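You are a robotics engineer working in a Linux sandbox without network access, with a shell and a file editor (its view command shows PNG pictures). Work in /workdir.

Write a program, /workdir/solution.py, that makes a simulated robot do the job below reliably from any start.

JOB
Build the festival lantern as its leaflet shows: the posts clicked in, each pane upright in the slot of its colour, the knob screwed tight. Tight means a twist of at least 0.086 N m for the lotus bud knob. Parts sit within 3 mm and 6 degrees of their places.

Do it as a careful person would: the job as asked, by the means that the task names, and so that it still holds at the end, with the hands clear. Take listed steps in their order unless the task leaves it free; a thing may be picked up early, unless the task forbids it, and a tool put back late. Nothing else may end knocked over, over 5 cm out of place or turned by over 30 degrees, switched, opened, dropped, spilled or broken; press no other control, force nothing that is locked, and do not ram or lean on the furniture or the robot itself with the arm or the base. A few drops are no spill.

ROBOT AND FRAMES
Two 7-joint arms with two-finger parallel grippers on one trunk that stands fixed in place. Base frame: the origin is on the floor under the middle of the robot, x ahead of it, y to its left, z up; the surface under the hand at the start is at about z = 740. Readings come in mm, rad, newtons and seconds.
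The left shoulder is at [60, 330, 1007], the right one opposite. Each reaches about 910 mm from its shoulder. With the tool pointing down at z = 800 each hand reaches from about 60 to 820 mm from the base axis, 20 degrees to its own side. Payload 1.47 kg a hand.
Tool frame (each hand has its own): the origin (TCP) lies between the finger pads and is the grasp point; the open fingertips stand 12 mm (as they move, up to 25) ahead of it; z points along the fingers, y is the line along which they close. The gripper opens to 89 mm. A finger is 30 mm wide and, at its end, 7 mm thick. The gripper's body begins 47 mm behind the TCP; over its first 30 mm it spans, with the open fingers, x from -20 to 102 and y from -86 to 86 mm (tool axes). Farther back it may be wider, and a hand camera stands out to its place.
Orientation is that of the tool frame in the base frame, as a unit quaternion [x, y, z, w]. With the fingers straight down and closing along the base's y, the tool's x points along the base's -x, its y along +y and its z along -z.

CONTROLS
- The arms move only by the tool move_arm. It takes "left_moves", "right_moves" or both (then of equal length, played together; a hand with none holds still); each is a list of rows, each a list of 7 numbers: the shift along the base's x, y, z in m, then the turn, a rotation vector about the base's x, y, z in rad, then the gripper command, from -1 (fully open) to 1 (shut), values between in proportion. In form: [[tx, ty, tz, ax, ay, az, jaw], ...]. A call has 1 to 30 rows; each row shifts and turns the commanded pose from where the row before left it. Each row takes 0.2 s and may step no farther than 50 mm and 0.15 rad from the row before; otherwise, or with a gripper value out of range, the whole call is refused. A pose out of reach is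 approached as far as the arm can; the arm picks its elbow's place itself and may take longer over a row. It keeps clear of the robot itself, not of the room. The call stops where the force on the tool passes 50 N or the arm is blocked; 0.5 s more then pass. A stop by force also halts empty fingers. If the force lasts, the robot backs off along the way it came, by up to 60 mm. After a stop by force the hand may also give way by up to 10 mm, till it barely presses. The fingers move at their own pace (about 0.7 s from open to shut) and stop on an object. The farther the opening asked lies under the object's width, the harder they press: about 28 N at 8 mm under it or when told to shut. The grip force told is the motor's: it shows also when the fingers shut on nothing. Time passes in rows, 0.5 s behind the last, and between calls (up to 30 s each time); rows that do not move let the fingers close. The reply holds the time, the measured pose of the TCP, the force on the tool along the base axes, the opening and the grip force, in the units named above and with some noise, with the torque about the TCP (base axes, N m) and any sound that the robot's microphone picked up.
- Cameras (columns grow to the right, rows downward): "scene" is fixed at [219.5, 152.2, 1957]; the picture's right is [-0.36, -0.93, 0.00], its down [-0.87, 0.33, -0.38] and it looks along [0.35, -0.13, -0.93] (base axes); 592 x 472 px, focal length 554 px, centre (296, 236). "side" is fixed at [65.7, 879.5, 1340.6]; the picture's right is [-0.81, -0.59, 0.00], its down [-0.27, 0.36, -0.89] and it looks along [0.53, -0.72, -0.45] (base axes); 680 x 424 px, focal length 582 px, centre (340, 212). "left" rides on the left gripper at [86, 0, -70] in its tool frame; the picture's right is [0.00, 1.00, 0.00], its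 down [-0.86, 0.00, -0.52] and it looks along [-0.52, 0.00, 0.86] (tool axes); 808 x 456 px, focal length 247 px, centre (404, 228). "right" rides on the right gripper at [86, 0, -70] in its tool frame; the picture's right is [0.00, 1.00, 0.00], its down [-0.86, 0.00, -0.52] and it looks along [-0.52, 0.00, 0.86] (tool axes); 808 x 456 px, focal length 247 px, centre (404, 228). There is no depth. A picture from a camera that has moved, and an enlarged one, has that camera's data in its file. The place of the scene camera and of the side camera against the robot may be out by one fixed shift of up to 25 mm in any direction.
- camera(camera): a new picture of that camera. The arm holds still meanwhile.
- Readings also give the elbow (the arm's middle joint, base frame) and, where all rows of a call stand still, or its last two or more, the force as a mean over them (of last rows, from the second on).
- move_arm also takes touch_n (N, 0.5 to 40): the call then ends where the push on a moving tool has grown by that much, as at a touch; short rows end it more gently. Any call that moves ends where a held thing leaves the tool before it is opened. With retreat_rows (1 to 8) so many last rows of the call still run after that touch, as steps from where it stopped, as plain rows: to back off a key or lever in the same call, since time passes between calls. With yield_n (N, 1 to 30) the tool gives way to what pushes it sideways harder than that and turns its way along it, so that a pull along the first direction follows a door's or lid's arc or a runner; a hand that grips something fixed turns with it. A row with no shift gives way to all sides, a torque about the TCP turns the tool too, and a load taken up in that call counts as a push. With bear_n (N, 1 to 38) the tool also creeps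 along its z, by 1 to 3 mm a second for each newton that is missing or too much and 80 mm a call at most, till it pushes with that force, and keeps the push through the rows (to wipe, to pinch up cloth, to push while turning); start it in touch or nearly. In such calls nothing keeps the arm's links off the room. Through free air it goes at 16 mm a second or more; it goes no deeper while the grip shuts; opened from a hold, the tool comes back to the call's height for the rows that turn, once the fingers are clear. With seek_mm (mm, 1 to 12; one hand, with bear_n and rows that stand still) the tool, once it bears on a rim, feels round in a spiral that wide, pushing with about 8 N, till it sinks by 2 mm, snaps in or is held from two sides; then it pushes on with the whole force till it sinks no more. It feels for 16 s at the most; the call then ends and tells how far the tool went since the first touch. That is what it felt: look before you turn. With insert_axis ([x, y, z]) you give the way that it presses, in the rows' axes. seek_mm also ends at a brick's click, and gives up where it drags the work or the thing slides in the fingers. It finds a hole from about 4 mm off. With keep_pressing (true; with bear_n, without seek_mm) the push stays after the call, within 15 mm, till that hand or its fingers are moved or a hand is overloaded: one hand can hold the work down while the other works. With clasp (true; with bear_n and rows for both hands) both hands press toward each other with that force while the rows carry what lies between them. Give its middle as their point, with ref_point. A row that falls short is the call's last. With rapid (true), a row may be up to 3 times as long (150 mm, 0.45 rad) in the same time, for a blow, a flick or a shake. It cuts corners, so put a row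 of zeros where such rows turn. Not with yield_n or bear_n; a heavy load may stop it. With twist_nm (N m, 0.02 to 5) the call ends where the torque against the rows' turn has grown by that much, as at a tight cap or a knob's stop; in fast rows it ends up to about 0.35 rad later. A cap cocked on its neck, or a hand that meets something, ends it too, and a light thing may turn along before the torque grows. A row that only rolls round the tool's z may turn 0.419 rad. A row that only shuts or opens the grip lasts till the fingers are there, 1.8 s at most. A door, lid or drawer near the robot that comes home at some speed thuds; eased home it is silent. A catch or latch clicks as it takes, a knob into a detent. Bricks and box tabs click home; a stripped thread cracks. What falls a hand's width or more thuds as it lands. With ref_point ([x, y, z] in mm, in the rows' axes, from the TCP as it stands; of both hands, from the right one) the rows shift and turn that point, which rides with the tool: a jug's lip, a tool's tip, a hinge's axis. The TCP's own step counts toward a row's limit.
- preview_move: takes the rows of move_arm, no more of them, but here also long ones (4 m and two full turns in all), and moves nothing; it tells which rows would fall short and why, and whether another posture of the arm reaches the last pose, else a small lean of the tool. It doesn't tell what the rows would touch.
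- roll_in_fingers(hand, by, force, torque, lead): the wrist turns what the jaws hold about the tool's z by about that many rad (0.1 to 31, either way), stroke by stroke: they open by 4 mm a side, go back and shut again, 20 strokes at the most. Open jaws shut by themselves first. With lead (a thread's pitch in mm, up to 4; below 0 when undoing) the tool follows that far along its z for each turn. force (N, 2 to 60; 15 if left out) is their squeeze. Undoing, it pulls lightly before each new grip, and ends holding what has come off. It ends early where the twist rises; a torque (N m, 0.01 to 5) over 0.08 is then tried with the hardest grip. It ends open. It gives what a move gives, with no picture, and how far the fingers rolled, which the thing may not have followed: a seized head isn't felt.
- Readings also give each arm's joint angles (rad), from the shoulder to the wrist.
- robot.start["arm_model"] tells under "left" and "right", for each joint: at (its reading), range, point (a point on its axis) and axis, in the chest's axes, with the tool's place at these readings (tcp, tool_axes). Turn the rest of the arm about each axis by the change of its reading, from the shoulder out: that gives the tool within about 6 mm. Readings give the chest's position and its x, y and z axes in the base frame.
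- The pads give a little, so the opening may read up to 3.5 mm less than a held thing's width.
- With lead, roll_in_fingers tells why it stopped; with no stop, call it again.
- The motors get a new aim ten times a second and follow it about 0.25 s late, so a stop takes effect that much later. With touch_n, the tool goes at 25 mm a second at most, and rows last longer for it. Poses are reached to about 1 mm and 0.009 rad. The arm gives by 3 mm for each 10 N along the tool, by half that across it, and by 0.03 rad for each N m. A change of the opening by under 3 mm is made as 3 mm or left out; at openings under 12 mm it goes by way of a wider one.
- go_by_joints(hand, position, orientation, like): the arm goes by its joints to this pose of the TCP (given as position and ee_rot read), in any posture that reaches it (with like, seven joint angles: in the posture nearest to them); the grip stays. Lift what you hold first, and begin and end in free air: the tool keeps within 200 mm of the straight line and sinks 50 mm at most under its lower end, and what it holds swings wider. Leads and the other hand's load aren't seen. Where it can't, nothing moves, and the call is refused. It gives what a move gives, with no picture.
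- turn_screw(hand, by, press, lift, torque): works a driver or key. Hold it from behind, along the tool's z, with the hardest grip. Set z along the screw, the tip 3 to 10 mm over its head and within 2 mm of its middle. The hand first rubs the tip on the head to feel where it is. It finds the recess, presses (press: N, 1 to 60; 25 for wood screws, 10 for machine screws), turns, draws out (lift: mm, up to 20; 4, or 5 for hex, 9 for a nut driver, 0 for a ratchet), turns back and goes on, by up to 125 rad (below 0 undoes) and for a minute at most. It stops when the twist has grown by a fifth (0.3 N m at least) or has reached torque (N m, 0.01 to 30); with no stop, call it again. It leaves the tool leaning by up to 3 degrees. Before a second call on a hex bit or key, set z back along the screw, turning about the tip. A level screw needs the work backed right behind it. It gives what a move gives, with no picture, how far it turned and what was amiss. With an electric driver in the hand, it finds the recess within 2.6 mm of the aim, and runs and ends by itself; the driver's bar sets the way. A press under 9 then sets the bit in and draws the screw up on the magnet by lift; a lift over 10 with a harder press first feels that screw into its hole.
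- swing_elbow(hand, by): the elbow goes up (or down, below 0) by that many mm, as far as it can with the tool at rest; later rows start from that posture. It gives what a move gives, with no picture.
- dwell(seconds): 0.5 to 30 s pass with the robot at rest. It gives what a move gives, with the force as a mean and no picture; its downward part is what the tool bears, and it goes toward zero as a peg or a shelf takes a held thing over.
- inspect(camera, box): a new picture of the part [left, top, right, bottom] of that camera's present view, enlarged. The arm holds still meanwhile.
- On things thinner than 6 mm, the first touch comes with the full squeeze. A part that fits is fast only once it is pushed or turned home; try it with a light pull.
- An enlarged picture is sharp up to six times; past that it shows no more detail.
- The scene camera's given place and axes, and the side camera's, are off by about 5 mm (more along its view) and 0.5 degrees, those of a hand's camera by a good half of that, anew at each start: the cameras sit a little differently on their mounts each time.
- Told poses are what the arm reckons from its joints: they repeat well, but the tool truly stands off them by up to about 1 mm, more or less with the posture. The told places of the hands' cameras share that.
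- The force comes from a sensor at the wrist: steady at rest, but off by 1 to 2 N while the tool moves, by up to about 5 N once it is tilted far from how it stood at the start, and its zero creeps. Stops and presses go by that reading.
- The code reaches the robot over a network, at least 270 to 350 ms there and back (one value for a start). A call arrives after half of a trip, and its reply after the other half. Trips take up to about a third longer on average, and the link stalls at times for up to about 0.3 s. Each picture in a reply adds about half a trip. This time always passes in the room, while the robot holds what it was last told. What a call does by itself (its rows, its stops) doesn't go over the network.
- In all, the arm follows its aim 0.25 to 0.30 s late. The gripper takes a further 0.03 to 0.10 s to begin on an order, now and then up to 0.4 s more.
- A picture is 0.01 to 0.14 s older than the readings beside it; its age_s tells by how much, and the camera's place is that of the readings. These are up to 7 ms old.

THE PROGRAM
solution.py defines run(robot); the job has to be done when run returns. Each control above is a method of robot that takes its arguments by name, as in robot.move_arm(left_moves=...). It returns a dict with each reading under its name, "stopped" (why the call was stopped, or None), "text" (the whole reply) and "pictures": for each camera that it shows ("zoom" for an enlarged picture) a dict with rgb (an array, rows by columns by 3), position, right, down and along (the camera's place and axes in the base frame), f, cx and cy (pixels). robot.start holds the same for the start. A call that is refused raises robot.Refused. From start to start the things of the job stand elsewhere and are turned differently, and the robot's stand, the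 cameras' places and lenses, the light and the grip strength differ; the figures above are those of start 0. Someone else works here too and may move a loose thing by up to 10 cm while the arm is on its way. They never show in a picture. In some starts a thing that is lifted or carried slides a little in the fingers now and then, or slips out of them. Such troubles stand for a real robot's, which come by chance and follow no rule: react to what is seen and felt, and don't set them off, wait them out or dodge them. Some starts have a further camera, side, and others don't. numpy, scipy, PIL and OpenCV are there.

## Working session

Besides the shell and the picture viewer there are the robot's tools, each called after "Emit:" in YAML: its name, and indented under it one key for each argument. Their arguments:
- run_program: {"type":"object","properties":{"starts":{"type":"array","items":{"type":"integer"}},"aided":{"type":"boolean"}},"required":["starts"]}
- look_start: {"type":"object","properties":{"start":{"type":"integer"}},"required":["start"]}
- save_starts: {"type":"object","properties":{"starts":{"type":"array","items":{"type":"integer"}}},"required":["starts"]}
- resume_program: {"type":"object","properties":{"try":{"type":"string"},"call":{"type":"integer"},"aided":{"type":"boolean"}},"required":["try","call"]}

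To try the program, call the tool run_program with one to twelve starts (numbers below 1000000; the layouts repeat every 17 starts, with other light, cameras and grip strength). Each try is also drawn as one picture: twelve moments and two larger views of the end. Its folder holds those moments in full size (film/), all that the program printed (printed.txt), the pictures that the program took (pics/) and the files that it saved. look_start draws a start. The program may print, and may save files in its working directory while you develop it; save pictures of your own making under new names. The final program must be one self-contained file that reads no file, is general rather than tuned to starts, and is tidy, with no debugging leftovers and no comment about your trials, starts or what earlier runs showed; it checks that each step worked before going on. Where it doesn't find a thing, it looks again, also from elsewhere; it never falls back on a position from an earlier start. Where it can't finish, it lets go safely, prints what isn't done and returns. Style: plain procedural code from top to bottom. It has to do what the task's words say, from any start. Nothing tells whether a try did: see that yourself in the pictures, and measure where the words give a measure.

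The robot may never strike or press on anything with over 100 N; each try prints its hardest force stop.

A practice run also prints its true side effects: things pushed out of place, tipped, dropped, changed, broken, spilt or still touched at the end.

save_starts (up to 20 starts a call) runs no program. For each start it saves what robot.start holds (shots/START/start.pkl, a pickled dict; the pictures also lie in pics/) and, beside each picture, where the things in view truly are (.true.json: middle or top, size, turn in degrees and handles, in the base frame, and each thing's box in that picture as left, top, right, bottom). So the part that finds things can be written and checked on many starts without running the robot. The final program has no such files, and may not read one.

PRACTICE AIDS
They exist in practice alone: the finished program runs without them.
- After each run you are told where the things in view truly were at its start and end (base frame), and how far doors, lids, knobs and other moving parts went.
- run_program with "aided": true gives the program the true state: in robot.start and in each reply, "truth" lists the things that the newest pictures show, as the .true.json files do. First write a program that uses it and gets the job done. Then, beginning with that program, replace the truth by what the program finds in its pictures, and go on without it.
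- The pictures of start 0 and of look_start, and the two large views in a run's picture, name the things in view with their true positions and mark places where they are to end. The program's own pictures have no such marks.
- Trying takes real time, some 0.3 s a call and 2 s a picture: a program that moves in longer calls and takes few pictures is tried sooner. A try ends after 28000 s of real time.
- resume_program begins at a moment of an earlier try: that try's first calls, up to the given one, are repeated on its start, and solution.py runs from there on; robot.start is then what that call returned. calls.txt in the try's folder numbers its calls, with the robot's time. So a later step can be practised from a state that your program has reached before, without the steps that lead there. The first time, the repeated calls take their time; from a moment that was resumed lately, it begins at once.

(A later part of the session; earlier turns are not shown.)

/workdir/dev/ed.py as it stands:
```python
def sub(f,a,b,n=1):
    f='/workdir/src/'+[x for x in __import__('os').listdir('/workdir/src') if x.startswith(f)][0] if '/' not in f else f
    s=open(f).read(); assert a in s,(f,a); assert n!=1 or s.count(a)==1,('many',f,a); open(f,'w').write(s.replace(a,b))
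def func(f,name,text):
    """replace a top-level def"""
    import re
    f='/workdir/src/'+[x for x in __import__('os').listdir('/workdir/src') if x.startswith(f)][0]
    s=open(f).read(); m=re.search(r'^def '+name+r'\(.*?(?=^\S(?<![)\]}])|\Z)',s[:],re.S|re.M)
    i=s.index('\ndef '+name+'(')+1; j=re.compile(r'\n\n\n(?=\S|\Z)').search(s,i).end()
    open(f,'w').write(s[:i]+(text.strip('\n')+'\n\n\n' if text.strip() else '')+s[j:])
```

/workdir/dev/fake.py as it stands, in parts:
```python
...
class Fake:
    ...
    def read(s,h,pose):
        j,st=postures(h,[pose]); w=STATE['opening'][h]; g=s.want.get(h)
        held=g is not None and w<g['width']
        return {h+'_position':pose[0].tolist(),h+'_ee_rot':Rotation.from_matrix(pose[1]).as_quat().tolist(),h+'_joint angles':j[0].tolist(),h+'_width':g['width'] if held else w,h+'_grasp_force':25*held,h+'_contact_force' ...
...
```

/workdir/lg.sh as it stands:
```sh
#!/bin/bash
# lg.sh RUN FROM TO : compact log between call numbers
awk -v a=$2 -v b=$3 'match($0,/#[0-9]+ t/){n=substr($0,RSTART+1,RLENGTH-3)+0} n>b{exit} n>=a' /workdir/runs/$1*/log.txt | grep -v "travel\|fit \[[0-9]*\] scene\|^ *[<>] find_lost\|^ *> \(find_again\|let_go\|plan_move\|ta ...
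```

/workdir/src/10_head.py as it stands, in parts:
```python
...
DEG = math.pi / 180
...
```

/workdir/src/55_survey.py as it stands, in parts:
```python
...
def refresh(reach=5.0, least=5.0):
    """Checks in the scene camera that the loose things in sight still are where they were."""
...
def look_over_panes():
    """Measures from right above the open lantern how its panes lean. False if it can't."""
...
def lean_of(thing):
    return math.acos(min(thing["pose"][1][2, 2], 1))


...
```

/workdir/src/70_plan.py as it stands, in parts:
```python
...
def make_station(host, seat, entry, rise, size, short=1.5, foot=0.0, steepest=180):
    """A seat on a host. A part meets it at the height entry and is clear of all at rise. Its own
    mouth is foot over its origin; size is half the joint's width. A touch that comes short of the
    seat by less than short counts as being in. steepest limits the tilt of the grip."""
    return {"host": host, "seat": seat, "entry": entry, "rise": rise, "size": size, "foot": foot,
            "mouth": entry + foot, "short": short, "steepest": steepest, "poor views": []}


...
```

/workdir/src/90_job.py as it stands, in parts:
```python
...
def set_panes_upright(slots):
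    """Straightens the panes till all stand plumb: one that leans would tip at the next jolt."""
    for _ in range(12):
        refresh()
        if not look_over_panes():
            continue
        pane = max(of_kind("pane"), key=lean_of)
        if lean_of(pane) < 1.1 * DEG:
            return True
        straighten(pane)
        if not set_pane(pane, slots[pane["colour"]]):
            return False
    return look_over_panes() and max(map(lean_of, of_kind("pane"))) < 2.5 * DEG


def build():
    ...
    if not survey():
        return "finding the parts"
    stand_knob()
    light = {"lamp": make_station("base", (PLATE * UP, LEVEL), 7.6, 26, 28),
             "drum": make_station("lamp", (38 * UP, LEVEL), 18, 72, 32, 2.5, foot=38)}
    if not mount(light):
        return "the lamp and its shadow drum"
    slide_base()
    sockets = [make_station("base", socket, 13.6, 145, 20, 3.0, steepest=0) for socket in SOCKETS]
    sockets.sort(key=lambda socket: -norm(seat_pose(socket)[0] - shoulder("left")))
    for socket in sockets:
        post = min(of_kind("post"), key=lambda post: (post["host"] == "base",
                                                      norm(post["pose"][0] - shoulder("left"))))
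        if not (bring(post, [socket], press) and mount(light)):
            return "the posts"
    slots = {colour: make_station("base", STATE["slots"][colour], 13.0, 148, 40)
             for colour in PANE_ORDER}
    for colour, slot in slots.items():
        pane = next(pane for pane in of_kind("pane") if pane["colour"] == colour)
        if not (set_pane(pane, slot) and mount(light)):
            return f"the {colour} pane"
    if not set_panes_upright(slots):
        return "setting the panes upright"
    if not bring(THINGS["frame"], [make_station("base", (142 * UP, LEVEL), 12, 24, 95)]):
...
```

```bash
cd /workdir && cat > /tmp/top.sh <<'EOF'
#!/bin/bash
# top.sh RUN a b : returns of traced functions
W=170 /workdir/lg.sh $1 $2 $3 | grep "FOUND\|DROP\|^< .*\(False\|None\)\|^< \(plan_move\|plan_fetch\|find_fallen\|release\|lay_down\|pass_over\|put \)\|STOP.*\(pass\|left the\|block\)" | grep -v "stand_free\|straighten None" | sed 's/ T \[[^]]*\]//; s/\.[0-9]*//g; s/^< //; s/ ([0-9]*s)//' | cut -c1-${C:-110} | uniq -c | sed 's/^ *1 //; s/^ *//' | tr '\n' ';'; echo; echo
EOF
chmod +x /tmp/top.sh; /tmp/top.sh 029_start34 663 900; /tmp/top.sh 029_start41 474 667; /tmp/top.sh 029_start38 626 730; /tmp/top.sh 029_start35 824 881;  /tmp/top.sh 029_start41 96 153; /tmp/top.sh 029_start34 529 619; /tmp/top.sh 029_start42 288 432; /tmp/top.sh 029_start41 362 435
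```

```text
put True ;release True ;plan_move [@base right grip0/5 0 3] ;lower False ;insert False ;join False;lower False ;insert False ;join False ;lower False ;insert False ;join False;put False;put False ;put True;release True ;put_back None;plan_move [@rack right grip20/59 3 3] ;put True ;release True ;plan_move [@base right grip15/5 0 3] ;put True;release True ;

lower False ;insert False ;join False ;lower False ;insert False ;join False ;lower False ;insert False ;join False ;put False;put True ;release True ;put_back None;plan_move [@base right grip0/5 3 0] ;lower False ;insert False ;join False ;put True;release True ;plan_move [@base right grip0/5 3 0] ;

look_at False ;grasp False ;take False ;find_fallen True;plan_move [@rack right grip35/59 0 0] ;put True ;release True ;plan_move [@base right grip0/5 3 3] ;put True;release True ;

#834 t1558 r28 [661 -510 1012] F [0 0 0] w 26 0 STOP6 the held thing left the tool; ;put False ;find_fallen True;plan_move [@frame right grip0/36 4 1] ;put True;release True ;plan_move [@roof right grip0/26 5 4] ;

#106 t237 r25 [762 -45 949] F [-0 -0 0] w 48 0 STOP14 the held thing left the tool; ;put False ;find_fallen True;plan_move [@lamp right grip20/54 2 0] ;put True;release True ;

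look_at_joint False ;join False ;put True;release True ;plan_move [@base right grip0/5 0 0] ;put True;release True ;plan_move [@base right grip0/5 0 3] ;

put True ;release True ;plan_move [@base left grip0/12 0 0] ;put True ;release True ;plan_move [@block left grip30/12 0 0] ;put True ;release True ;plan_move [@base left grip0/12 0 6] ;put True ;release True ;plan_move [@base right grip0/5 3 0] ;

put True ;release True ;plan_move [@base left grip0/12 6 4] ;put True;release True;plan_move [@base right grip0/5 3 3] ;
```

```bash
cd /workdir && W=135 ./lg.sh 029_start41 486 530 | grep -v "^[<>] \(photo\|travel\)" | sed 's/ moved.*ev/ ev/' | head -75
```

```text
#489 t950 r1 [584.3 17.2 1018.9] F [-1. -0.8 -0.3] T [120 -120 0] w 4.8 26.9 
#490 t956 r4 T5 [585. 17.4 891.7] F [-0.9 -0.4 -0.2] T [80 -110 0] w 4.8 26.7 
fit [564, 565] right pane 4 [585.4 18.2 778.1] yaw -79.8 z [0. -0.2] ev 0.82 0.51 132
fit [564, 565] right base [516.7 6.1 739.8] yaw 39.9 z [0.1 -0.1] ev 0.86 0.67 534
< look_at_joint True 
> enter pane 4 @base 3.14 [0. 0. 0.] [-1. -0.8 -0.3]
#493 t959 r1 [584.9 17.4 889.4] F [-1.1 -0.4 0. ] T [70 -150 0] w 4.8 26.3 
#494 t960 r1 [585.5 17.8 888. ] F [-0.9 -0.4 -0.3] T [70 -120 0] w 4.8 26.5 
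#495 t961 r1 [585.2 17.8 885.8] F [-1. -0.2 -0.4] T [40 -140 0] w 4.8 26.6 
#496 t962 r1 [585. 17.5 884.5] F [-1. -0.5 -0.6] T [80 -120 0] w 4.8 26.6 
#497 t963 r1 [584.7 17.5 883.4] F [-1.4 -0.4 0.1] T [80 -110 10] w 4.8 26.4 
#498 t964 r1 [584.7 17.5 882. ] F [-1.1 -0.4 -0.3] T [70 -110 0] w 4.8 25.7 
#499 t965 r1 [585. 17.4 880.9] F [-0.8 -0.7 -0.4] T [120 -110 0] w 4.8 26.5 
< enter True 
> lower pane 4 @base
#500 t967 r9 T3 [585. 17.5 876.7] F [-0.8 -0.7 0.1] T [70 -110 0] w 4.8 26.3 STOP5 the force on the tool changed 
#501 t968 r7 T5 [585.1 17.8 876.7] F [-1. -0.7 0.4] T [20 -110 0] w 4.8 26.8 STOP4 the force on the tool changed 
#502 t970 r7 T8 [585.5 18.5 876.8] F [-1. -0.4 0.4] T [-40 -80 -10] w 4.8 26.3 STOP5 the force on the tool changed 
< lower False 
< insert False 
< join False 
#503 t972 r4 [585.3 17.2 1019.5] F [-0.9 -0.4 -0.3] T [80 -120 -10] w 4.8 26.1 
#504 t977 l22 [418.7 700.1 1039.2] F [0.3 0.4 -0.1] T [-70 60 -10] w 88.3 0.2 
#505 t978 l1 [420.3 700.6 1039.4] F [0.3 0.1 -0.1] T [-10 50 -10] w 88.3 0.1 
#506 t980 r2 [584.2 16.7 1018.7] F [-1.2 -0.5 0. ] T [90 -150 0] w 4.8 26.2 
> watch left pane 4 @base
#507 t987 l30 [402.7 91.8 1084.4] F [1.4 0.6 -0.2] T [-80 180 -40] w 88.3 0.0 
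#508 t989 l7 [355.7 49.6 1018.8] F [1.9 0.7 -0.7] T [-110 210 -70] w 88.3 0.0 
#509 t990 l1 [357.5 49.2 1020.6] F [1.7 0.5 -0.3] T [-70 220 -60] w 88.3 0.2 
< watch True 
> join pane 4 @base 3.14 [left]
fit [566, 567, 568] right pane 4 [585.3 17.9 902.1] yaw -79.8 z [0.1 -0.7] ev 0.92 0.77 690
fit [566, 567, 568] right base [516.7 6. 739.9] yaw 39.9 z [0.2 -0.1] ev 0.88 0.67 958
fit [569, 570, 571] right pane 4 [585.4 17.8 901.6] yaw -79.7 z [0.1 -0.7] ev 0.94 0.77 652
fit [569, 570, 571] right base [516.6 5.9 739.6] yaw 40.0 z [0.3 -0.1] ev 0.87 0.67 957
< look_at_joint True 
> insert pane 4 @base 3.14
#513 t999 r4 T5 [584.1 17.4 894.7] F [-0.8 -0.4 -0.2] T [80 -110 0] w 4.8 26.2 
fit [572, 573] right pane 4 [585.6 17.5 777.7] yaw -79.9 z [-0. -0.1] ev 0.77 0.58 223
fit [572, 573] right base [517.4 6. 739.7] yaw 40.0 z [0.1 -0.1] ev 0.85 0.68 587
< look_at_joint True 
> enter pane 4 @base 3.14 [0. 0. 0.] [-0.9 -0.9 -0.4]
#516 t1001 r1 [584.1 17.4 892.7] F [-0.8 -0.7 -0.3] T [130 -110 10] w 4.8 26.6 
#517 t1002 r1 [584.2 17.2 891.3] F [-0.7 -0.6 -0.3] T [110 -90 0] w 4.8 26.4 
#518 t1003 r1 [583.6 18.7 889.8] F [-0.7 -0.5 -0.8] T [90 -90 10] w 4.8 26.4 
#519 t1004 r1 [584.3 17.6 889.9] F [-0.8 -0.5 -0.9] T [100 -100 10] w 4.8 26.7 
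#520 t1006 r1 [584.8 18.1 888.8] F [-1. -0.6 -0.6] T [100 -140 0] w 4.8 26.5 
#521 t1007 r1 [584.9 18. 889.2] F [-1.2 -0.5 -0.4] T [90 -160 0] w 4.8 26.1 
#522 t1008 r1 [584.7 17.9 888.8] F [-1. -0.3 -0.4] T [70 -140 10] w 4.8 26.5 
#523 t1009 r1 [584.9 18. 887.6] F [-0.7 -0.6 -0.3] T [110 -90 0] w 4.8 25.9 
#524 t1010 r1 [583.8 17.7 886.7] F [-0.7 -0.4 -0.2] T [70 -80 0] w 4.8 26.4 
#525 t1011 r1 [584.8 18.1 885.4] F [-0.9 -0.3 -0.6] T [110 -100 0] w 4.8 26.4 
#526 t1012 r1 [584.4 18.4 884.9] F [-1.7 -0.4 0.5] T [100 30 10] w 4.8 26.2 
#527 t1014 r1 [584.2 18.1 882.4] F [-0.7 -0.4 -0.2] T [80 -90 10] w 4.8 26.6 
< enter True 
> lower pane 4 @base
#528 t1016 r8 T3 [584.3 18.1 876.5] F [-0.9 -0.9 0.3] T [110 -100 0] w 4.8 26.7 STOP6 the force on the tool changed 
#529 t1017 r5 T5 [584.4 18.3 876.5] F [-0.9 -0.8 0.4] T [80 -80 0] w 4.8 26.2 STOP4 the force on the tool changed 
#530 t1019 r5 T8 [584.7 18.6 876.5] F [-0.7 -0.6 -0.3] T [130 -70 10] w 4.8 26.3 STOP5 the force on the tool changed 
< lower False 
< insert False 
< join False 
```

```bash
cd /workdir && grep -n "def make_station" -A14 src/70_plan.py; W=135 ./lg.sh 029_start41 474 600 | grep "^fit.*pane 4\|STOP. the force\|^> \(join\|put\|grasp\|release\)\|^< \(grasp\|lower\)" | sed 's/ moved/ m/; s/T \[[^]]*\]//; s/STOP.*//' | cut -c1-110 | head -60
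```

```text
196:def make_station(host, seat, entry, rise, size, short=1.5, foot=0.0, steepest=180):
197-    """A seat on a host. A part meets it at the height entry and is clear of all at rise. Its own
198-    mouth is foot over its origin; size is half the joint's width. A touch that comes short of the
199-    seat by less than short counts as being in. steepest limits the tilt of the grip."""
200-    return {"host": host, "seat": seat, "entry": entry, "rise": rise, "size": size, "foot": foot,
201-            "mouth": entry + foot, "short": short, "steepest": steepest, "poor views": []}
202-
203-
204-def table_station(pose):
205-    """A place on the table; a thing is lowered there till it or a finger touches."""
206-    return make_station(None, pose, 0, 30, 0, 30.0)
207-
208-
209-def holder_station(holder, seat):
210-    return make_station(holder, seat, 16.5, 28, 42 if holder == "rack" else 20, 2.0)
fit [557] right pane 4 [677.2 -172.2 746. ] yaw -78.6 z [0.1 -0. ] m [0.3 -0.8 0.1] 0.3deg ev 0.98 0.71 311
< grasp True 
> put pane 4 @base 0.00
> join pane 4 @base 3.14 [left]
fit [558, 559, 560] right pane 4 [585.5 15.7 905.1] yaw -80.5 z [0.1 0.4] m [0. -0.4 -0. ] 0.6deg ev 0.92 0.66
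fit [561, 562, 563] right pane 4 [585.4 15.5 904.8] yaw -80.6 z [0.1 0.3] m [-0.1 0.3 -0.3] 0.6deg ev 0.90 0.6
fit [564, 565] right pane 4 [585.4 18.2 778.1] yaw -79.8 z [0. -0.2] m [0.1 -0.1 -0. ] 0.2deg ev 0.82 0.51 132
#500 t967 r9 T3 [585. 17.5 876.7] F [-0.8 -0.7 0.1]  w 4.8 26.3 
#501 t968 r7 T5 [585.1 17.8 876.7] F [-1. -0.7 0.4]  w 4.8 26.8 
#502 t970 r7 T8 [585.5 18.5 876.8] F [-1. -0.4 0.4]  w 4.8 26.3 
< lower False 
> join pane 4 @base 3.14 [left]
fit [566, 567, 568] right pane 4 [585.3 17.9 902.1] yaw -79.8 z [0.1 -0.7] m [0.9 0.4 -3.3] 0.5deg ev 0.92 0.7
fit [569, 570, 571] right pane 4 [585.4 17.8 901.6] yaw -79.7 z [0.1 -0.7] m [1. 0.4 -0.4] 0.6deg ev 0.94 0.77
fit [572, 573] right pane 4 [585.6 17.5 777.7] yaw -79.9 z [-0. -0.1] m [-0.3 -0.1 -0.1] 0.2deg ev 0.77 0.58 2
#528 t1016 r8 T3 [584.3 18.1 876.5] F [-0.9 -0.9 0.3]  w 4.8 26.7 
#529 t1017 r5 T5 [584.4 18.3 876.5] F [-0.9 -0.8 0.4]  w 4.8 26.2 
#530 t1019 r5 T8 [584.7 18.6 876.5] F [-0.7 -0.6 -0.3]  w 4.8 26.3 
< lower False 
> join pane 4 @base 3.14 [left]
fit [574, 575, 576] right pane 4 [585.7 16.7 904.3] yaw -80.7 z [0. 0.1] m [-0.2 -0.3 -1.3] 0.6deg ev 0.95 0.6
fit [577, 578, 579] right pane 4 [585.6 16.6 904. ] yaw -80.7 z [0. 0.1] m [-0.3 -0.4 0.2] 0.6deg ev 0.95 0.69
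fit [580, 581] right pane 4 [584.8 16.7 778.7] yaw -80.2 z [-0. 0.2] m [-0.1 0. -0. ] 0.1deg ev 0.84 0.57 231
#555 t1063 r9 T3 [584. 17.7 876.6] F [-0.7 -1. 0.2]  w 4.8 26.4 
#556 t1064 r5 T5 [584.3 17.7 876.6] F [-1.1 -0.8 0.4]  w 4.8 26.6 
#557 t1066 r5 T8 [585.1 18.2 876.5] F [-1.1 -0.9 0. ]  w 4.8 26.5 
< lower False 
> put_back pane 4 []
> put pane 4 @rack 0.00
> join pane 4 @rack 0.00 [left]
fit [582, 583, 584] right pane 4 [608.6 -187.3 772.6] yaw -78.5 z [-0.1 -0.1] m [-0.1 -0. -1.2] 0.1deg ev 0.95
fit [585, 586, 587] right pane 4 [608.6 -187.3 772.5] yaw -78.5 z [-0. -0.1] m [0.1 -0.8 -0.5] 0.1deg ev 0.95 
fit [588, 589] right pane 4 [608.4 -187. 769.1] yaw -77.9 z [0. -0.4] m [-0.2 0.7 -0. ] 0.3deg ev 0.93 0.73 56
#582 t1103 r11 T3 [608. -187.4 864.5] F [-0.6 -0.7 -0.1]  w 4.8 26.4 
< lower True 
> release pane 4 @rack right
fit [590, 591] right pane 4 [608.3 -188.5 746.1] yaw -78.7 z [5.5 1.3] m [-0.5 -1.2 0.1] 0.4deg ev 0.87 0.30 7
> grasp pane 4 right grip0/5 3.14
fit [600] right pane 4 [608.2 -188.1 746. ] yaw -78.4 z [5.5 1.2] m [-0.9 0.5 0.2] 0.7deg ev 0.98 0.71 322
< grasp True 
> put pane 4 @base 0.00
```

```bash
cd /workdir && W=135 ./lg.sh 029_start34 663 900 | grep "^fit.*pane 2\|STOP. the force\|^> \(join\|put\|grasp\|release\)\|^< \(grasp\|lower\|enter False\)" | sed 's/ moved/ m/; s/T \[[^]]*\]//; s/STOP.*//; s/yaw.*m / m/; s/ w 4.*//' | cut -c1-90 | head -64 | paste - - | cut -c1-170
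```

```text
fit [392] right pane 2 [763.7 -229.9 746.1]  m[-0.3 -0.6 -0.1] 0.4deg ev 1.00 0.30 86	< grasp True 
> put pane 2 @rack 3.14	> join pane 2 @rack 0.00 [left]
fit [394, 395, 396] right pane 2 [659.9 -239. 772.3]  m[0.2 -0.4 -1.9] 0.6deg ev 0.82 0.36	fit [397, 398, 399] right pane 2 [659.8 -239. 772.5]  m[0.5 -0.4 -1.5] 1.9deg e
fit [400, 401] right pane 2 [659.6 -239.1 769.4]  m[-0.2 -0.1 -0.2] 0.2deg ev 0.98 0.40 50	< lower True 
> release pane 2 @rack right	fit [402, 403] right pane 2 [658.9 -239.4 745.7]  m[-0.5 -0. -0.2] 0.3deg ev 0.58 0.33 412
> grasp pane 2 right grip0/5 0.00	fit [409] right pane 2 [660.1 -237.8 745.8]  m[0.2 -0.1 0. ] 0.3deg ev 1.00 0.76 354
< grasp True 	> put pane 2 @base 3.14
> join pane 2 @base 3.14 [left]	fit [411, 412, 413] right pane 2 [483.2 48.6 907.1]  m[-0.2 -0.6 1.2] 0.4deg ev 0.86 0.62 
fit [414, 415, 416] right pane 2 [483.2 48.6 907.3]  m[-0.2 -0.6 -0.3] 0.4deg ev 0.85 0.62	fit [417, 418, 419] right pane 2 [483.1 48.5 907.2]  m[-0. -0.1 -0.4] 0.1deg ev
fit [420, 421, 422] right pane 2 [483.2 48.6 907.3]  m[0. -0.1 0.6] 0.1deg ev 0.84 0.63 77	fit [423, 424] right pane 2 [483.6 48.8 778. ]  m[-0.1 0.1 -0.1] 0.1deg ev 0.81
#733 t1329 r9 T3 [484.3 48.3 871.5] F [0.6 -0.1 0.3] 	#734 t1330 r5 T5 [484.5 48.4 871.5] F [0.8 -0.1 0.6] 
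#735 t1332 r5 T8 [484.4 48.5 871.5] F [0.6 -0.1 0.5] 	< lower False 
> join pane 2 @base 3.14 [left]	fit [425, 426, 427] right pane 2 [483.7 47.9 904.9]  m[-0.3 0.3 -1. ] 0.2deg ev 0.87 0.65 
fit [428, 429, 430] right pane 2 [483.7 47.9 905.1]  m[0.6 0.7 -0.8] 0.2deg ev 0.86 0.65 7	fit [431, 432] right pane 2 [483.5 47.9 778.4]  m[-0. 0. -0.] 0.0deg ev 0.83 0.
#759 t1368 r9 T3 [484.7 48.1 871.6] F [0.6 0.1 0.7] 	#760 t1370 r5 T5 [484.7 48.2 871.6] F [0.5 -0.1 0.7] 
#761 t1372 r5 T8 [484.7 48.3 871.6] F [0.5 -0.3 0.9] 	< lower False 
> join pane 2 @base 3.14 [left]	fit [433, 434, 435] right pane 2 [484.4 47.4 905.5]  m[0.7 -0.3 -0.4] 0.3deg ev 0.83 0.62 
fit [436, 437, 438] right pane 2 [484.4 47.3 905.5]  m[-0.9 -1. 0.5] 0.3deg ev 0.91 0.62 7	fit [439, 440, 441] right pane 2 [484.3 47.2 905.5]  m[-0. -0.1 -0.4] 0.0deg ev
fit [442, 443, 444] right pane 2 [484.4 47.2 905.6]  m[0. -0.1 0.5] 0.0deg ev 0.91 0.62 72	fit [446, 447] right pane 2 [482.9 47.9 778.4]  m[-0.2 0.1 -0.1] 0.2deg ev 0.79
#789 t1415 r9 T3 [482.9 47.1 871.9] F [0.4 0. 0.8] 	#790 t1416 r5 T5 [483.2 47.4 871.8] F [0.7 0. 0.1] 
#791 t1418 r5 T8 [483.3 47.6 871.5] F [0.7 0.1 -0.1] 	< lower False 
> put_back pane 2 []	> put pane 2 @rack 0.00
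> put pane 2 @rack 0.00	> join pane 2 @rack 0.00 [left]
fit [448, 449, 450] right pane 2 [764.1 -228. 770.3]  m[-0.2 0.8 -2.9] 0.6deg ev 0.92 0.77	fit [451, 452, 453] right pane 2 [764.2 -228.4 766.5]  m[-0.2 0.4 0.1] 0.4deg e
fit [454, 455] right pane 2 [765.1 -229.3 769. ]  m[-0.2 0.4 -0. ] 0.2deg ev 0.94 0.74 560	< lower True 
> release pane 2 @rack right	fit [456, 457] right pane 2 [765.3 -227.9 745.8]  m[0. 0.8 -0.2] 0.3deg ev 0.93 0.76 673
> grasp pane 2 right grip20/59 3.14	fit [465] right pane 2 [764.6 -229.7 745.9]  m[-0.6 0.2 -0.3] 0.8deg ev 1.00 0.29 89
< grasp True 	> put pane 2 @rack 3.14
> join pane 2 @rack 0.00 [left]	fit [466, 467, 468] right pane 2 [660.7 -240.1 771.4]  m[0.5 -0.5 -2.3] 0.7deg ev 0.79 0.3
fit [469, 470, 471] right pane 2 [660.8 -240.2 771.8]  m[-1.3 -0.8 -1.7] 0.5deg ev 0.95 0.	fit [472, 473] right pane 2 [659.8 -238.4 768.8]  m[-0.4 -0. -0. ] 0.1deg ev 0.
#856 t1527 r10 T3 [657.7 -238.5 850. ] F [0.5 1.5 0.6]  w 58.9 22.9 	< lower True 
> release pane 2 @rack right	fit [474, 475] right pane 2 [659.7 -239.2 746.1]  m[-0.4 -0. 0.1] 0.2deg ev 0.81 0.33 399
```

```bash
cd /workdir && cat > /tmp/e.py <<'EOF'
exec(open('/workdir/dev/ed.py').read())
sub('70','42 if holder == "rack" else 20, 2.0)','42 if holder == "rack" else 20, 7.0)')
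sub('90','make_station("base", socket, 13.6, 145, 20, 3.0, steepest=0)','make_station("base", socket, 13.6, 145, 20, 6.0, steepest=0)')
sub('90','STATE["slots"][colour], 13.0, 148, 40)','STATE["slots"][colour], 13.0, 148, 40, 6.0)')
sub('90','''    for _ in range(12):
        refresh()
        if not look_over_panes():''','''    for plumb in np.linspace(1.1, 1.8, 15) * DEG:
        refresh()
        if not look_over_panes():''')
sub('90','if lean_of(pane) < 1.1 * DEG:','if lean_of(pane) < plumb:')
EOF
python3 /tmp/e.py; cat src/70_plan.py
```

```text
# ---------------------------------------------------------------- choosing grips

BACK = 65.0   # how far behind its grip the hand waits and looks

# Where round parts are held: the width there, the height, the lowest that the fingers may come,
# how deep and how far aside the part lies on the pads, a cost, and the tilts of the tool.
ROUND_GRIPS = {
    "lamp": [(30, 22, 10.5, (22, 13), 0, 0.0, (45, 35, 55, 65)),
             (12, 81, 59, (10,), 0, 3.5, (45, 55, 65))],
    "drum": [(54, 27, 4, (22, 13), 0, 0.0, (0, 20, 35, 50, 62, 72, 90)),
             (54, 46, 4, (7,), 0, 1.0, (30, 35, 40, 45, 50, 58, 65)),
             (14, 55, 51, (3,), -12, 3.0, (40, 45, 50, 58, 65))],
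    "post": [(12, 115, 60, (22,), 0, 0.0, (0, 15, 30, 45))],
    "frame": [(32, 18, 9, (22, 13), 0, 0.0, (0, 15, 30, 45, 60))],
    "roof": [(36, 36, 30.5, (22, 13), 0, 0.0, (0, 15, 30, 45, 60))],
}
# Where a fallen part may be pinched aslant: the width there, the axis of that width (None for a
# round part), the corners of a box of such places, and the most slant in degrees.
PINCHES = {"post": [(12, None, (0, 0, 6), (0, 0, 120), 62)],
           "lamp": [(30, None, (0, 0, 10), (0, 0, 22), 35)],
           "drum": [(54, None, (0, 0, 12), (0, 0, 38), 20), (52, 2, (-9, -9, 26), (9, 9, 26), 20)],
           "knob": [(26.6, None, (0, 0, 16), (0, 0, 20), 50), (39, 2, (0, 0, 20), (0, 0, 20), 15)],
           "pane": [(5, 1, (-26, 0, 4), (26, 0, 114), 40), (59, 0, (0, -2, 8), (0, 2, 110), 25)]}
# The tilts at which the knob is taken where it lies; the first and last can stand it up.
KNOB_TILTS = (-30, 90, -90, 75, -75, 105, -105, -60, 120, -120, -45, 135, 60)


def make_grip(point, yaw, tilt, deep, aside, width, cost):
    """A grip that has a point of the thing on the pads, so deep behind their ends and so aside."""
    axes = tool_axes(yaw * DEG, tilt * DEG)
    return {"pose": (point - axes @ vec(aside, 0, fingertip(width) - deep), axes), "tilt": tilt,
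            "width": width, "opening": width + (12 if width < 10 else 15), "cost": cost,
            "slack": 4, "places": True}


def grips_of(kind):
    """The ways to hold a kind of thing, in its own frame, the surest first."""
    grips = []
    if kind == "base":
        for tilt in (0, 30, -30, 45, -45):
            lowest = PLATE + 3 + 15 * math.sin(abs(tilt) * DEG)
            point = carry(SLOTS[0], vec(0, 0, lowest - PLATE))
            grips.append(make_grip(point, 120, tilt, 0, 0, 14.8, abs(tilt) / 100))
    elif kind == "pane":
        for tilt in (0, 15, -15, 30, -30):
            grips.append(make_grip(vec(0, 0, 106), 0, tilt, 17, 0, 5, abs(tilt) / 40))
        grips.append(dict(make_grip(vec(0, 0, 109), 0, 0, 8, 0, 5, 0.9), opening=12.3))
        for tilt, deep in ((20, 15), (35, 15), (50, 15), (65, 12)):
            grips.append(make_grip(vec(0, 0, 98), 90, tilt, deep, 0, 59, 0.6 + tilt / 100))
        for tilt in (1, -1, 15, -15, 30, -30, 45, -45):
            grips.append(make_grip(vec(0, np.sign(tilt) * 1.5, 96), 90, tilt, 0,
                                   np.sign(tilt) * 15, 59, 3 + abs(tilt) / 50))
    elif kind == "knob":
        grips.append(make_grip(20 * UP, 0, 0, 16, 0, 26.6, 0))
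        for k, tilt in enumerate(KNOB_TILTS):
            lean = abs(90 - abs(tilt)) * DEG
            deep = 11.1 / (math.sin(lean) + math.cos(lean))
            aside = np.sign(tilt * (90 - abs(tilt))) * (15 - deep)
            grips.append(make_grip(18.4 * UP, 0, tilt, deep, aside, 26.6, 0.1 + 0.03 * k))
    else:
        yaws = (0, 20, 40) if SHAPES[kind]["fold"] else (0,)
        for width, height, lowest, depths, aside, cost, tilts in ROUND_GRIPS[kind]:
            for tilt, yaw, deep in itertools.product(tilts, yaws, depths):
                if tilt < 40 and deep < depths[0]:
                    continue
                deep = min(deep, width / 2 - 1.5) if tilt == 90 else deep
                floor = lowest + deep * math.cos(tilt * DEG) + (15 + aside) * math.sin(tilt * DEG)
                grips.append(make_grip(max(height, floor) * UP, yaw, tilt, deep, aside, width,
                                       cost + 0.15 * tilts.index(tilt) + 5 / deep))
    return sorted(grips, key=lambda grip: grip["cost"])


def spare_grips(kind):
    """Further ways to hold a thing that has fallen, till the other hand takes it. Low ones are
    best, for they leave the top to that hand."""
    tilts, ways = (-120, -90, -60, 45, 60, 75, 90, 105, 120, 135, 150, 180), []
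    width, heights = {"pane": (59, (18, 42, 59, 98)), "post": (12, (15, 40, 65, 90, 115)),
                      "lamp": (30, (16,)), "drum": (54, (16,))}.get(kind, (0, ()))
    for height, tilt in itertools.product(heights, tilts):
        ways.append((height * UP, 90, tilt, 13, width))
    for height, tilt in itertools.product(heights, (-90, 90) if kind == "pane" else tilts[:9]):
        ways.append((height * UP, 90, tilt, 2.0 if kind == "pane" else 4.0, width))
    for x, z, slant in grid((-17, 0, 17), (12, 59, 106), (-30, 0, 30)) if kind == "pane" else ():
        ways.append((vec(x, 0, z), 0, slant - heading((np.sign(z - 59), np.sign(x))) / DEG, 15, 5))
    skin, grips = cKDTree(SHAPES[kind]["skin"]), []
    for k, (point, yaw, tilt, deep, width) in enumerate(ways):
        cost = abs(point[2] - 45) / 60 + 2 * (point[2] > 75) + 0.5 / deep + k / 1e4
        grip = dict(make_grip(point, yaw, tilt, deep, 0, width, cost), places=False)
        if hand_gap(skin, grip["pose"], grip["opening"]) > 3:
            grips += [grip, dict(grip, opening=width + 7, cost=cost + 0.8)]
    return sorted(grips, key=lambda grip: grip["cost"])


def rough_grips(thing):
    """Grips drawn by lot that meet a fallen thing aslant where it lies, the straightest first.
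    It may turn as the fingers shut, so they serve only to fetch it out."""
    lots, own, grips = np.random.default_rng(len(thing["failures"])), thing["pose"][1], []
    for width, axis, low, high, most in PINCHES.get(thing["kind"], []) * 30000:
        yaw, tilt, cant = lots.uniform(-1, 1, 3) * (math.pi, 1.2, lots.choice((0, 0.3, 1.1)))
        axes = tool_axes(yaw, tilt) @ turn(vec(cant, 0, 0))
        across = axes.T @ (own[:, axis] if axis is not None
                           else unit(np.cross(own[:, 2], np.cross(axes[:, 1], own[:, 2]))))
        slant, (wide, _, deep) = math.acos(min(abs(across[1]), 1)), np.abs(across) * width / 2
        if slant > most * DEG or wide > 12:
            continue
        tool = carry(thing["pose"], lots.uniform(low, high)) - axes @ vec(
            lots.choice((-1, 0, 1)) * (12.5 - wide), 0, fingertip(width) - deep), axes
        depth = min(lots.choice((4, 8, 13)), (table_gaps(tool, width)[0] - 0.4) / -axes[2, 2])
        tool = backed(tool, -depth)
        if depth > 1.2 and table_gaps(tool, width)[1] > 8:
            grips.append({"pose": compose(invert(thing["pose"]), tool), "width": width,
                          "cost": 2 * slant + 3 / depth, "places": False})
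    return sorted(grips, key=lambda grip: grip["cost"])


def backed(tool, distance=BACK):
    return shifted(tool, -distance * tool[1][:, 2])


def is_within_reach(hand, tool):
    """A first quick test of a pose for the tool."""
    return tool[1][2, 2] < 0.1 and norm(backed(tool, 247)[0] - shoulder(hand)) < 735


def best_stance(hand, tree, thing, pose, rise, grip, angles=None):
    """The easiest way to have this grip on a thing at a pose, which may be any of those that look
    alike: its cost and that turn of the thing. There must be room to rise and to back off."""
    fold, near, tools = thing["shape"]["fold"] or 96, [], []
    for angle in angles or np.arange(fold) * 2 * math.pi / fold:
        tool = compose((pose[0], pose[1] @ spin(angle)), grip["pose"])
        if is_within_reach(hand, tool):
            tips, body = np.minimum(table_gaps(tool, grip["width"]),
                                    table_gaps(tool, grip["opening"]))
            near += [(angle, tool)] * bool(tips > 0.2 and body > 8)
    for angle, tool in (near[k] for k in thinned(len(near), 30)):
        _, lean, roll = split_axes(hand, tool)
        cost = 0.15 * abs(roll) + 0.8 * abs(lean[0]) + 1.5 * max(lean[1], 0)
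        if lean[1] < 0.65 and abs(lean[0]) < 1.0:
            tools.append((cost, angle, [tool, shifted(tool, rise * UP), backed(tool)]))
    if not tools:
        return math.inf, 0.0
    joints, strain = postures(hand, [pose for _, _, poses in tools for pose in poses])
    strain, best = strain.reshape(-1, 3).max(1), (math.inf, 0.0)
    costs = np.array([cost for cost, _, _ in tools]) + 1.5 * strain ** 3
    for k in np.argsort(costs):
        if strain[k] > 1 or costs[k] >= best[0]:
            continue
        tool, risen, behind_it = tools[k][2]
        arm = arm_gaps(tree, hand, joints[3 * k:3 * k + 3]).min()
        gap = hand_gap(tree, tool, grip["opening"]) if arm > 4 else 0
        if gap > 1.5:
            gap = min(gap, hand_gap(tree, tool, grip["width"]), hand_gap(tree, risen, grip["width"]),
                      *(hand_gap(tree, backed(tool, back), grip["opening"]) for back in (30, BACK)))
        if gap > 1.5:
            cost = costs[k] + 0.12 * max(8 - gap, 0) + 0.05 * max(25 - arm, 0)
            best = min(best, (cost, tools[k][1]))
    return best


def best_hop(thing, start, end, known, grips):
    """The cheapest hand and grip that serve at two stations: (cost, hand, grip, turn, turn)."""
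    best = (math.inf,)
    for (g, grip), hand in itertools.product(enumerate(grips), HANDS):
        cost, turns = grip["cost"] + 0.8 * thing["failures"].count((hand, grip["cost"])), []
        for station in (start, end):
            key = id(station), hand, g
            if cost >= best[0] or abs(grip["tilt"]) > station["steepest"]:
                break
            if hand not in known:
                known[hand] = obstacles(hand, family(thing), parked=True)
            if key not in known:
                known[key] = best_stance(hand, known[hand], thing, seat_pose(station),
                                         station["rise"], grip)
            cost += known[key][0]
            turns.append(known[key][1])
        if len(turns) == 2 and cost < best[0]:
            best = cost, hand, grip, *turns
    return best


def free_spots(hand, thing):
    """Two clear spots of the table in easy reach of the hand, away from where the lantern grows."""
    skin = skin_of(known_things(family(thing)))
    spots = grid(range(300, 720, 15), range(-555, 556, 15))
    room = np.min([cKDTree(skin[:, :2]).query(spots)[0], norm(spots - SITE[:2]) - 150,
                   680 - np.abs(spots[:, 1]), spots[:, 0] - 170], axis=0)
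    merit = ((room - thing["shape"]["radius"]).clip(max=110)
             - 0.4 * np.abs(norm(spots - shoulder(hand)[:2]) - 480)
             - 0.1 * np.abs(spots[:, 1] - shoulder(hand)[1]))
    first = spots[merit.argmax()]
    second = spots[(merit - 1000 * (norm(spots - first) < 130)).argmax()]
    return [spot for spot in (first, second)
            if room[(spots == spot).all(1)] > thing["shape"]["radius"] + 15]


def make_station(host, seat, entry, rise, size, short=1.5, foot=0.0, steepest=180):
    """A seat on a host. A part meets it at the height entry and is clear of all at rise. Its own
    mouth is foot over its origin; size is half the joint's width. A touch that comes short of the
    seat by less than short counts as being in. steepest limits the tilt of the grip."""
    return {"host": host, "seat": seat, "entry": entry, "rise": rise, "size": size, "foot": foot,
            "mouth": entry + foot, "short": short, "steepest": steepest, "poor views": []}


def table_station(pose):
    """A place on the table; a thing is lowered there till it or a finger touches."""
    return make_station(None, pose, 0, 30, 0, 30.0)


def holder_station(holder, seat):
    return make_station(holder, seat, 16.5, 28, 42 if holder == "rack" else 20, 7.0)


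def seat_pose(station):
    if station["host"] is None:
        return station["seat"]
    return compose(THINGS[station["host"]]["pose"], station["seat"])


def way_stations(thing):
    """Places where a thing may be put down, to be taken again by another grip."""
    if thing["kind"] in ("pane", "post"):
        holder, seats = ("rack", RACK_SLOTS) if thing["kind"] == "pane" else ("block", BLOCK_HOLES)
        taken = [rider["pose"][0] for rider in riders(holder)]
        return [holder_station(holder, seat) for seat in seats
                if all(norm(carry(THINGS[holder]["pose"], seat[0]) - p) > 15 for p in taken)]
    stations = []
    for hand, (position, axes) in itertools.product(HANDS, resting_poses(thing["kind"])):
        for spot in free_spots(hand, thing):
            bearing = heading(spot - shoulder(hand)[:2])
            for yaw in (0,) if is_upright((position, axes)) else (1.8, -1.8):
                height = position[2] + 5 * is_upright((position, axes))
                stations.append(table_station((vec(*spot, height), spin(bearing + yaw) @ axes)))
    return stations


def plan_move(thing, goals):
    """The first hop of the cheapest way to one of the goals: (station, hand, grip, turn, turn).
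    The station is None where the thing is best passed to the other hand."""
    here, known = make_station(None, thing["pose"], 0, rise_of(thing), 0), {}
    grips = grips_of(thing["kind"])

    def onward(start, hops):
        """The cost of the best way on from a station in so many hops, with its first hop."""
        best = math.inf, None
        for station in goals if hops == 1 else stations:
            cost, *hop = best_hop(thing, start, station, known, grips)
            if hops > 1 and cost < best[0]:
                cost += 1.5 + onward(station, hops - 1)[0]
            if cost < best[0]:
                best = cost, (station, *hop)
        return best

    best = onward(here, 1)
    if best[0] > 4:
        stations = way_stations(thing)
        best = min(best, onward(here, 2), key=lambda way: way[0])
    if best[0] > 7:
        best = min(best, onward(here, 3), key=lambda way: way[0])
    if best[0] > 7:
        cost, *hop = best_hop(thing, here, here, {}, spare_grips(thing["kind"]))
        best = min(best, (7 + cost, (None, *hop)), key=lambda way: way[0])
    return best[1]


def plan_fetch(thing):
    """The hand and the rough grip with which a fallen thing is best pinched, or None."""
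    own, others = cKDTree(skin_of([thing])), obstacles("left", family(thing), parked=True)
    best = math.inf, None
    for grip in rough_grips(thing):
        tool, width = compose(thing["pose"], grip["pose"]), grip["width"]
        hands = [hand for hand in HANDS if is_within_reach(hand, tool)]
        if not hands or grip["cost"] + 1.5 > best[0] or hand_gap(others, tool, width) < 1.5:
            continue
        for opening in [*range(int(width) + 9, 80, 8), OPEN]:
            if all(hand_gap(own, backed(tool, back), opening) > 3 for back in (0, 15, 35)):
                grip.update(opening=opening, slack=opening - width - 2)
                for hand in hands:
                    cost = best_stance(hand, others, thing, thing["pose"], 12, grip, [0.0])[0]
                    best = min(best, (grip["cost"] + cost, (hand, grip)), key=lambda way: way[0])
                break
    return best[1]


def plan_meeting(thing, on_thing, tried):
    """How the hand that holds a thing best offers it to the other hand, which is to have this
    pose on the thing: the cost and the pose. Poses like those tried cost more."""
    giver, taker = thing["host"], other_hand(thing["host"])
    middle, poses = carry(thing["in hand"], thing["shape"]["middle"]), {giver: []}
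    for x, z, yaw, lean, roll in grid((420, 520), (980, 1060), (0.5, 1.0, 1.5),
                                      (0.2, 0.6, 1.0, 1.4), span(2.5, 0.42)):
        axes = tool_axes(-SIDE[giver] * yaw, lean) @ spin(roll)
        poses[giver].append((vec(x, 0, z) - axes @ middle, axes))
    poses[taker] = [compose(pose, compose(thing["in hand"], on_thing)) for pose in poses[giver]]
    costs = np.array([sum(3.0 * (norm(turn_of(pose[1] @ old[1].T)) < 0.8) for old in tried)
                      for pose in poses[giver]], float)
    balls = []
    for hand in HANDS:
        joints, strain = postures(hand, poses[hand])
        wrists, pointing = arm_links(hand, joints)[0][:, 4], np.array([p[1] for p in poses[hand]])
        room = arm_gaps(obstacles(hand, [thing], parked=True), hand, joints)
        costs += (1.5 * strain ** 3 + 0.3 * joints[:, 4] ** 2 + 0.1 * np.abs(joints[:, 6])
                  + 3 * (0.7 - joints[:, 5]).clip(0) + 2 * (0.15 - joints[:, 1]).clip(0)
                  + 100 * ((strain > 0.9) | (room < 40) | (pointing[:, 2, 2] > 0)
                           | (SIDE[hand] * wrists[:, 1] < 40) | (wrists[:, 0] < 200)))
        balls.append(arm_balls(hand, joints))
    apart = (norm(balls[0][0][:, :, None] - balls[1][0][:, None])
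             - balls[0][1][:, None] - balls[1][1]).min((1, 2))
    costs += 100 * (apart < 40) + 0.01 * (150 - apart).clip(0)
    return costs.min(), poses[giver][costs.argmin()]


def plan_passing(thing, station, tried):
    """How the other hand best takes the held thing: (meeting pose, grip, turn), or None. A grip
    that serves at the station comes first."""
    taker, options = other_hand(thing["host"]), []
    tree, holder = obstacles(taker, [thing], parked=True), cKDTree(gripper_skin(thing["host"]))
    for grip in grips_of(thing["kind"]):
        cost = best_stance(taker, tree, thing, seat_pose(station), station["rise"], grip)[0]
        serves = cost < math.inf and abs(grip["tilt"]) <= station["steepest"]
        options.append((grip["cost"] + (cost if serves else 30), grip))
    options += [(20 + grip["cost"], grip) for grip in spare_grips(thing["kind"])]
    fold = thing["shape"]["fold"] or 8
    for _, grip in sorted(options, key=lambda pair: pair[0]):
        best = 100, None
        for angle in np.arange(fold) * 2 * math.pi / fold:
            on_thing = compose((0 * UP, spin(angle)), grip["pose"])
            gap = min(hand_gap(holder, backed(compose(thing["pose"], on_thing), back),
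                               grip["opening"]) for back in (0, 30, BACK))
            if gap > 8:
                cost, meeting = plan_meeting(thing, on_thing, tried)
                best = min(best, (cost + 10 / gap, (meeting, grip, angle)), key=lambda way: way[0])
        if best[1]:
            return best[1]
    return None


def plan_slide(thing, spot):
    """The hand, grip and turn with which a thing is best slid to a spot, unturned."""
    best, way = (math.inf, None, None, 0.0), straight(thing["pose"], (spot, thing["pose"][1]), 70)
    for hand in HANDS:
        tree = obstacles(hand, family(thing), parked=True)
        whole = obstacles(hand, parked=True)
        for grip, angle in itertools.product(grips_of(thing["kind"]), np.arange(6) * 60 * DEG):
            cost = grip["cost"] + best_stance(hand, whole, thing, thing["pose"], 0,
                                              dict(grip, width=grip["opening"]), [angle])[0]
            if cost < best[0]:
                cost += max(best_stance(hand, tree, thing, pose, 0, grip, [angle])[0] for pose in way)
            if cost < best[0]:
                best = cost, hand, grip, angle
    return best[1:]


def pushers(thing, way):
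    """Places for the shut fingers beside a thing, from which they can push it that way."""
    own, middle = cKDTree(skin_of([thing])), middle_of(thing)
    levels = {1.5, max(middle[2] - TABLE - 4.5, 1.5)}
    for tilt, aside, level, quarter in itertools.product((0, 0.35, 0.7), (0, -15, 15), levels,
                                                         range(4)):
        axes = tool_axes(heading(way) + quarter * math.pi / 2, tilt)
        tool = middle + aside * np.cross(UP, way) - fingertip(0) * axes[:, 2], axes
        tool = shifted(tool, (level - table_gaps(tool, 0)[0]) * UP)
        touching = [back for back in range(0, 130, 5)
                    if hand_gap(own, shifted(tool, -back * way), 0) < 1]
        if touching:
            yield shifted(tool, -(touching[-1] + 13) * way)


def plan_shove(thing):
    """How a fallen thing that no grip suits is pushed to where there is room round it:
    (hand, the tool's first pose, its shift), or None."""
    others, skin, ranked = known_things([thing]), skin_of([thing]), []
    skin, flat = skin[thinned(len(skin), 400)], cKDTree(skin_of(others)[:, :2])
    for way, length in itertools.product(ring_of(1, 0, 16), (60, 110)):
        path = skin + UP + np.linspace(0.1, 1, 12)[:, None, None] * length * way
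        room, (x, y, _) = flat.query(path[-1, :, :2])[0].clip(max=40), path[-1].mean(0)
        far = min(norm(vec(x, y) - shoulder(hand)[:2]) for hand in HANDS)
        astray = max(far - 600, 0) + 3 * max(330 - x, 0) + 3 * max(abs(y) - 530, 0)
        if buried(path.reshape(-1, 3), others).mean() < 0.003:
            ranked.append((0.4 * astray + 0.05 * length - room.min() - room.mean(), way, length))
    trees = obstacles("left", parked=True), obstacles("left", [thing], parked=True)
    for _, way, length in sorted(ranked, key=lambda row: row[0]):
        for tool, hand in itertools.product(pushers(thing, way), HANDS):
            grip = {"pose": ORIGIN, "width": 0, "opening": 0}
            if all(best_stance(hand, trees[k > 0], thing, shifted(tool, k * (length + 13) / 6 * way),
                               0, grip, [0.0])[0] < 3 for k in range(7)):
                return hand, tool, (length + 13) * way
    return None


def ways_out(thing):
    """Level shifts, the shortest first, after which a loose thing can be drawn straight up."""
    others, skin = known_things([thing]), skin_of([thing])
    skin, shares = skin[thinned(len(skin), 400)] + 2 * UP, np.linspace(0.05, 1, 20)[:, None, None]
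    for shift in [0 * UP, *np.vstack([ring_of(length, 0, 16) for length in (20, 40, 60, 80)])]:
        path = np.r_[skin + shares * shift, skin + shift + shares * 120 * UP]
        if buried(path.reshape(-1, 3), others).mean() < 0.002:
            yield shift


def rise_of(thing):
    """How far a thing must be drawn straight up to be free."""
    if thing["host"]:
        return thing["station"]["rise"]
    tree, skin = cKDTree(skin_of(known_things([thing]))), skin_of([thing])
    return next((rise for rise in range(12, 200, 10) if load_gap(tree, skin + rise * UP) > 8), 200)
```

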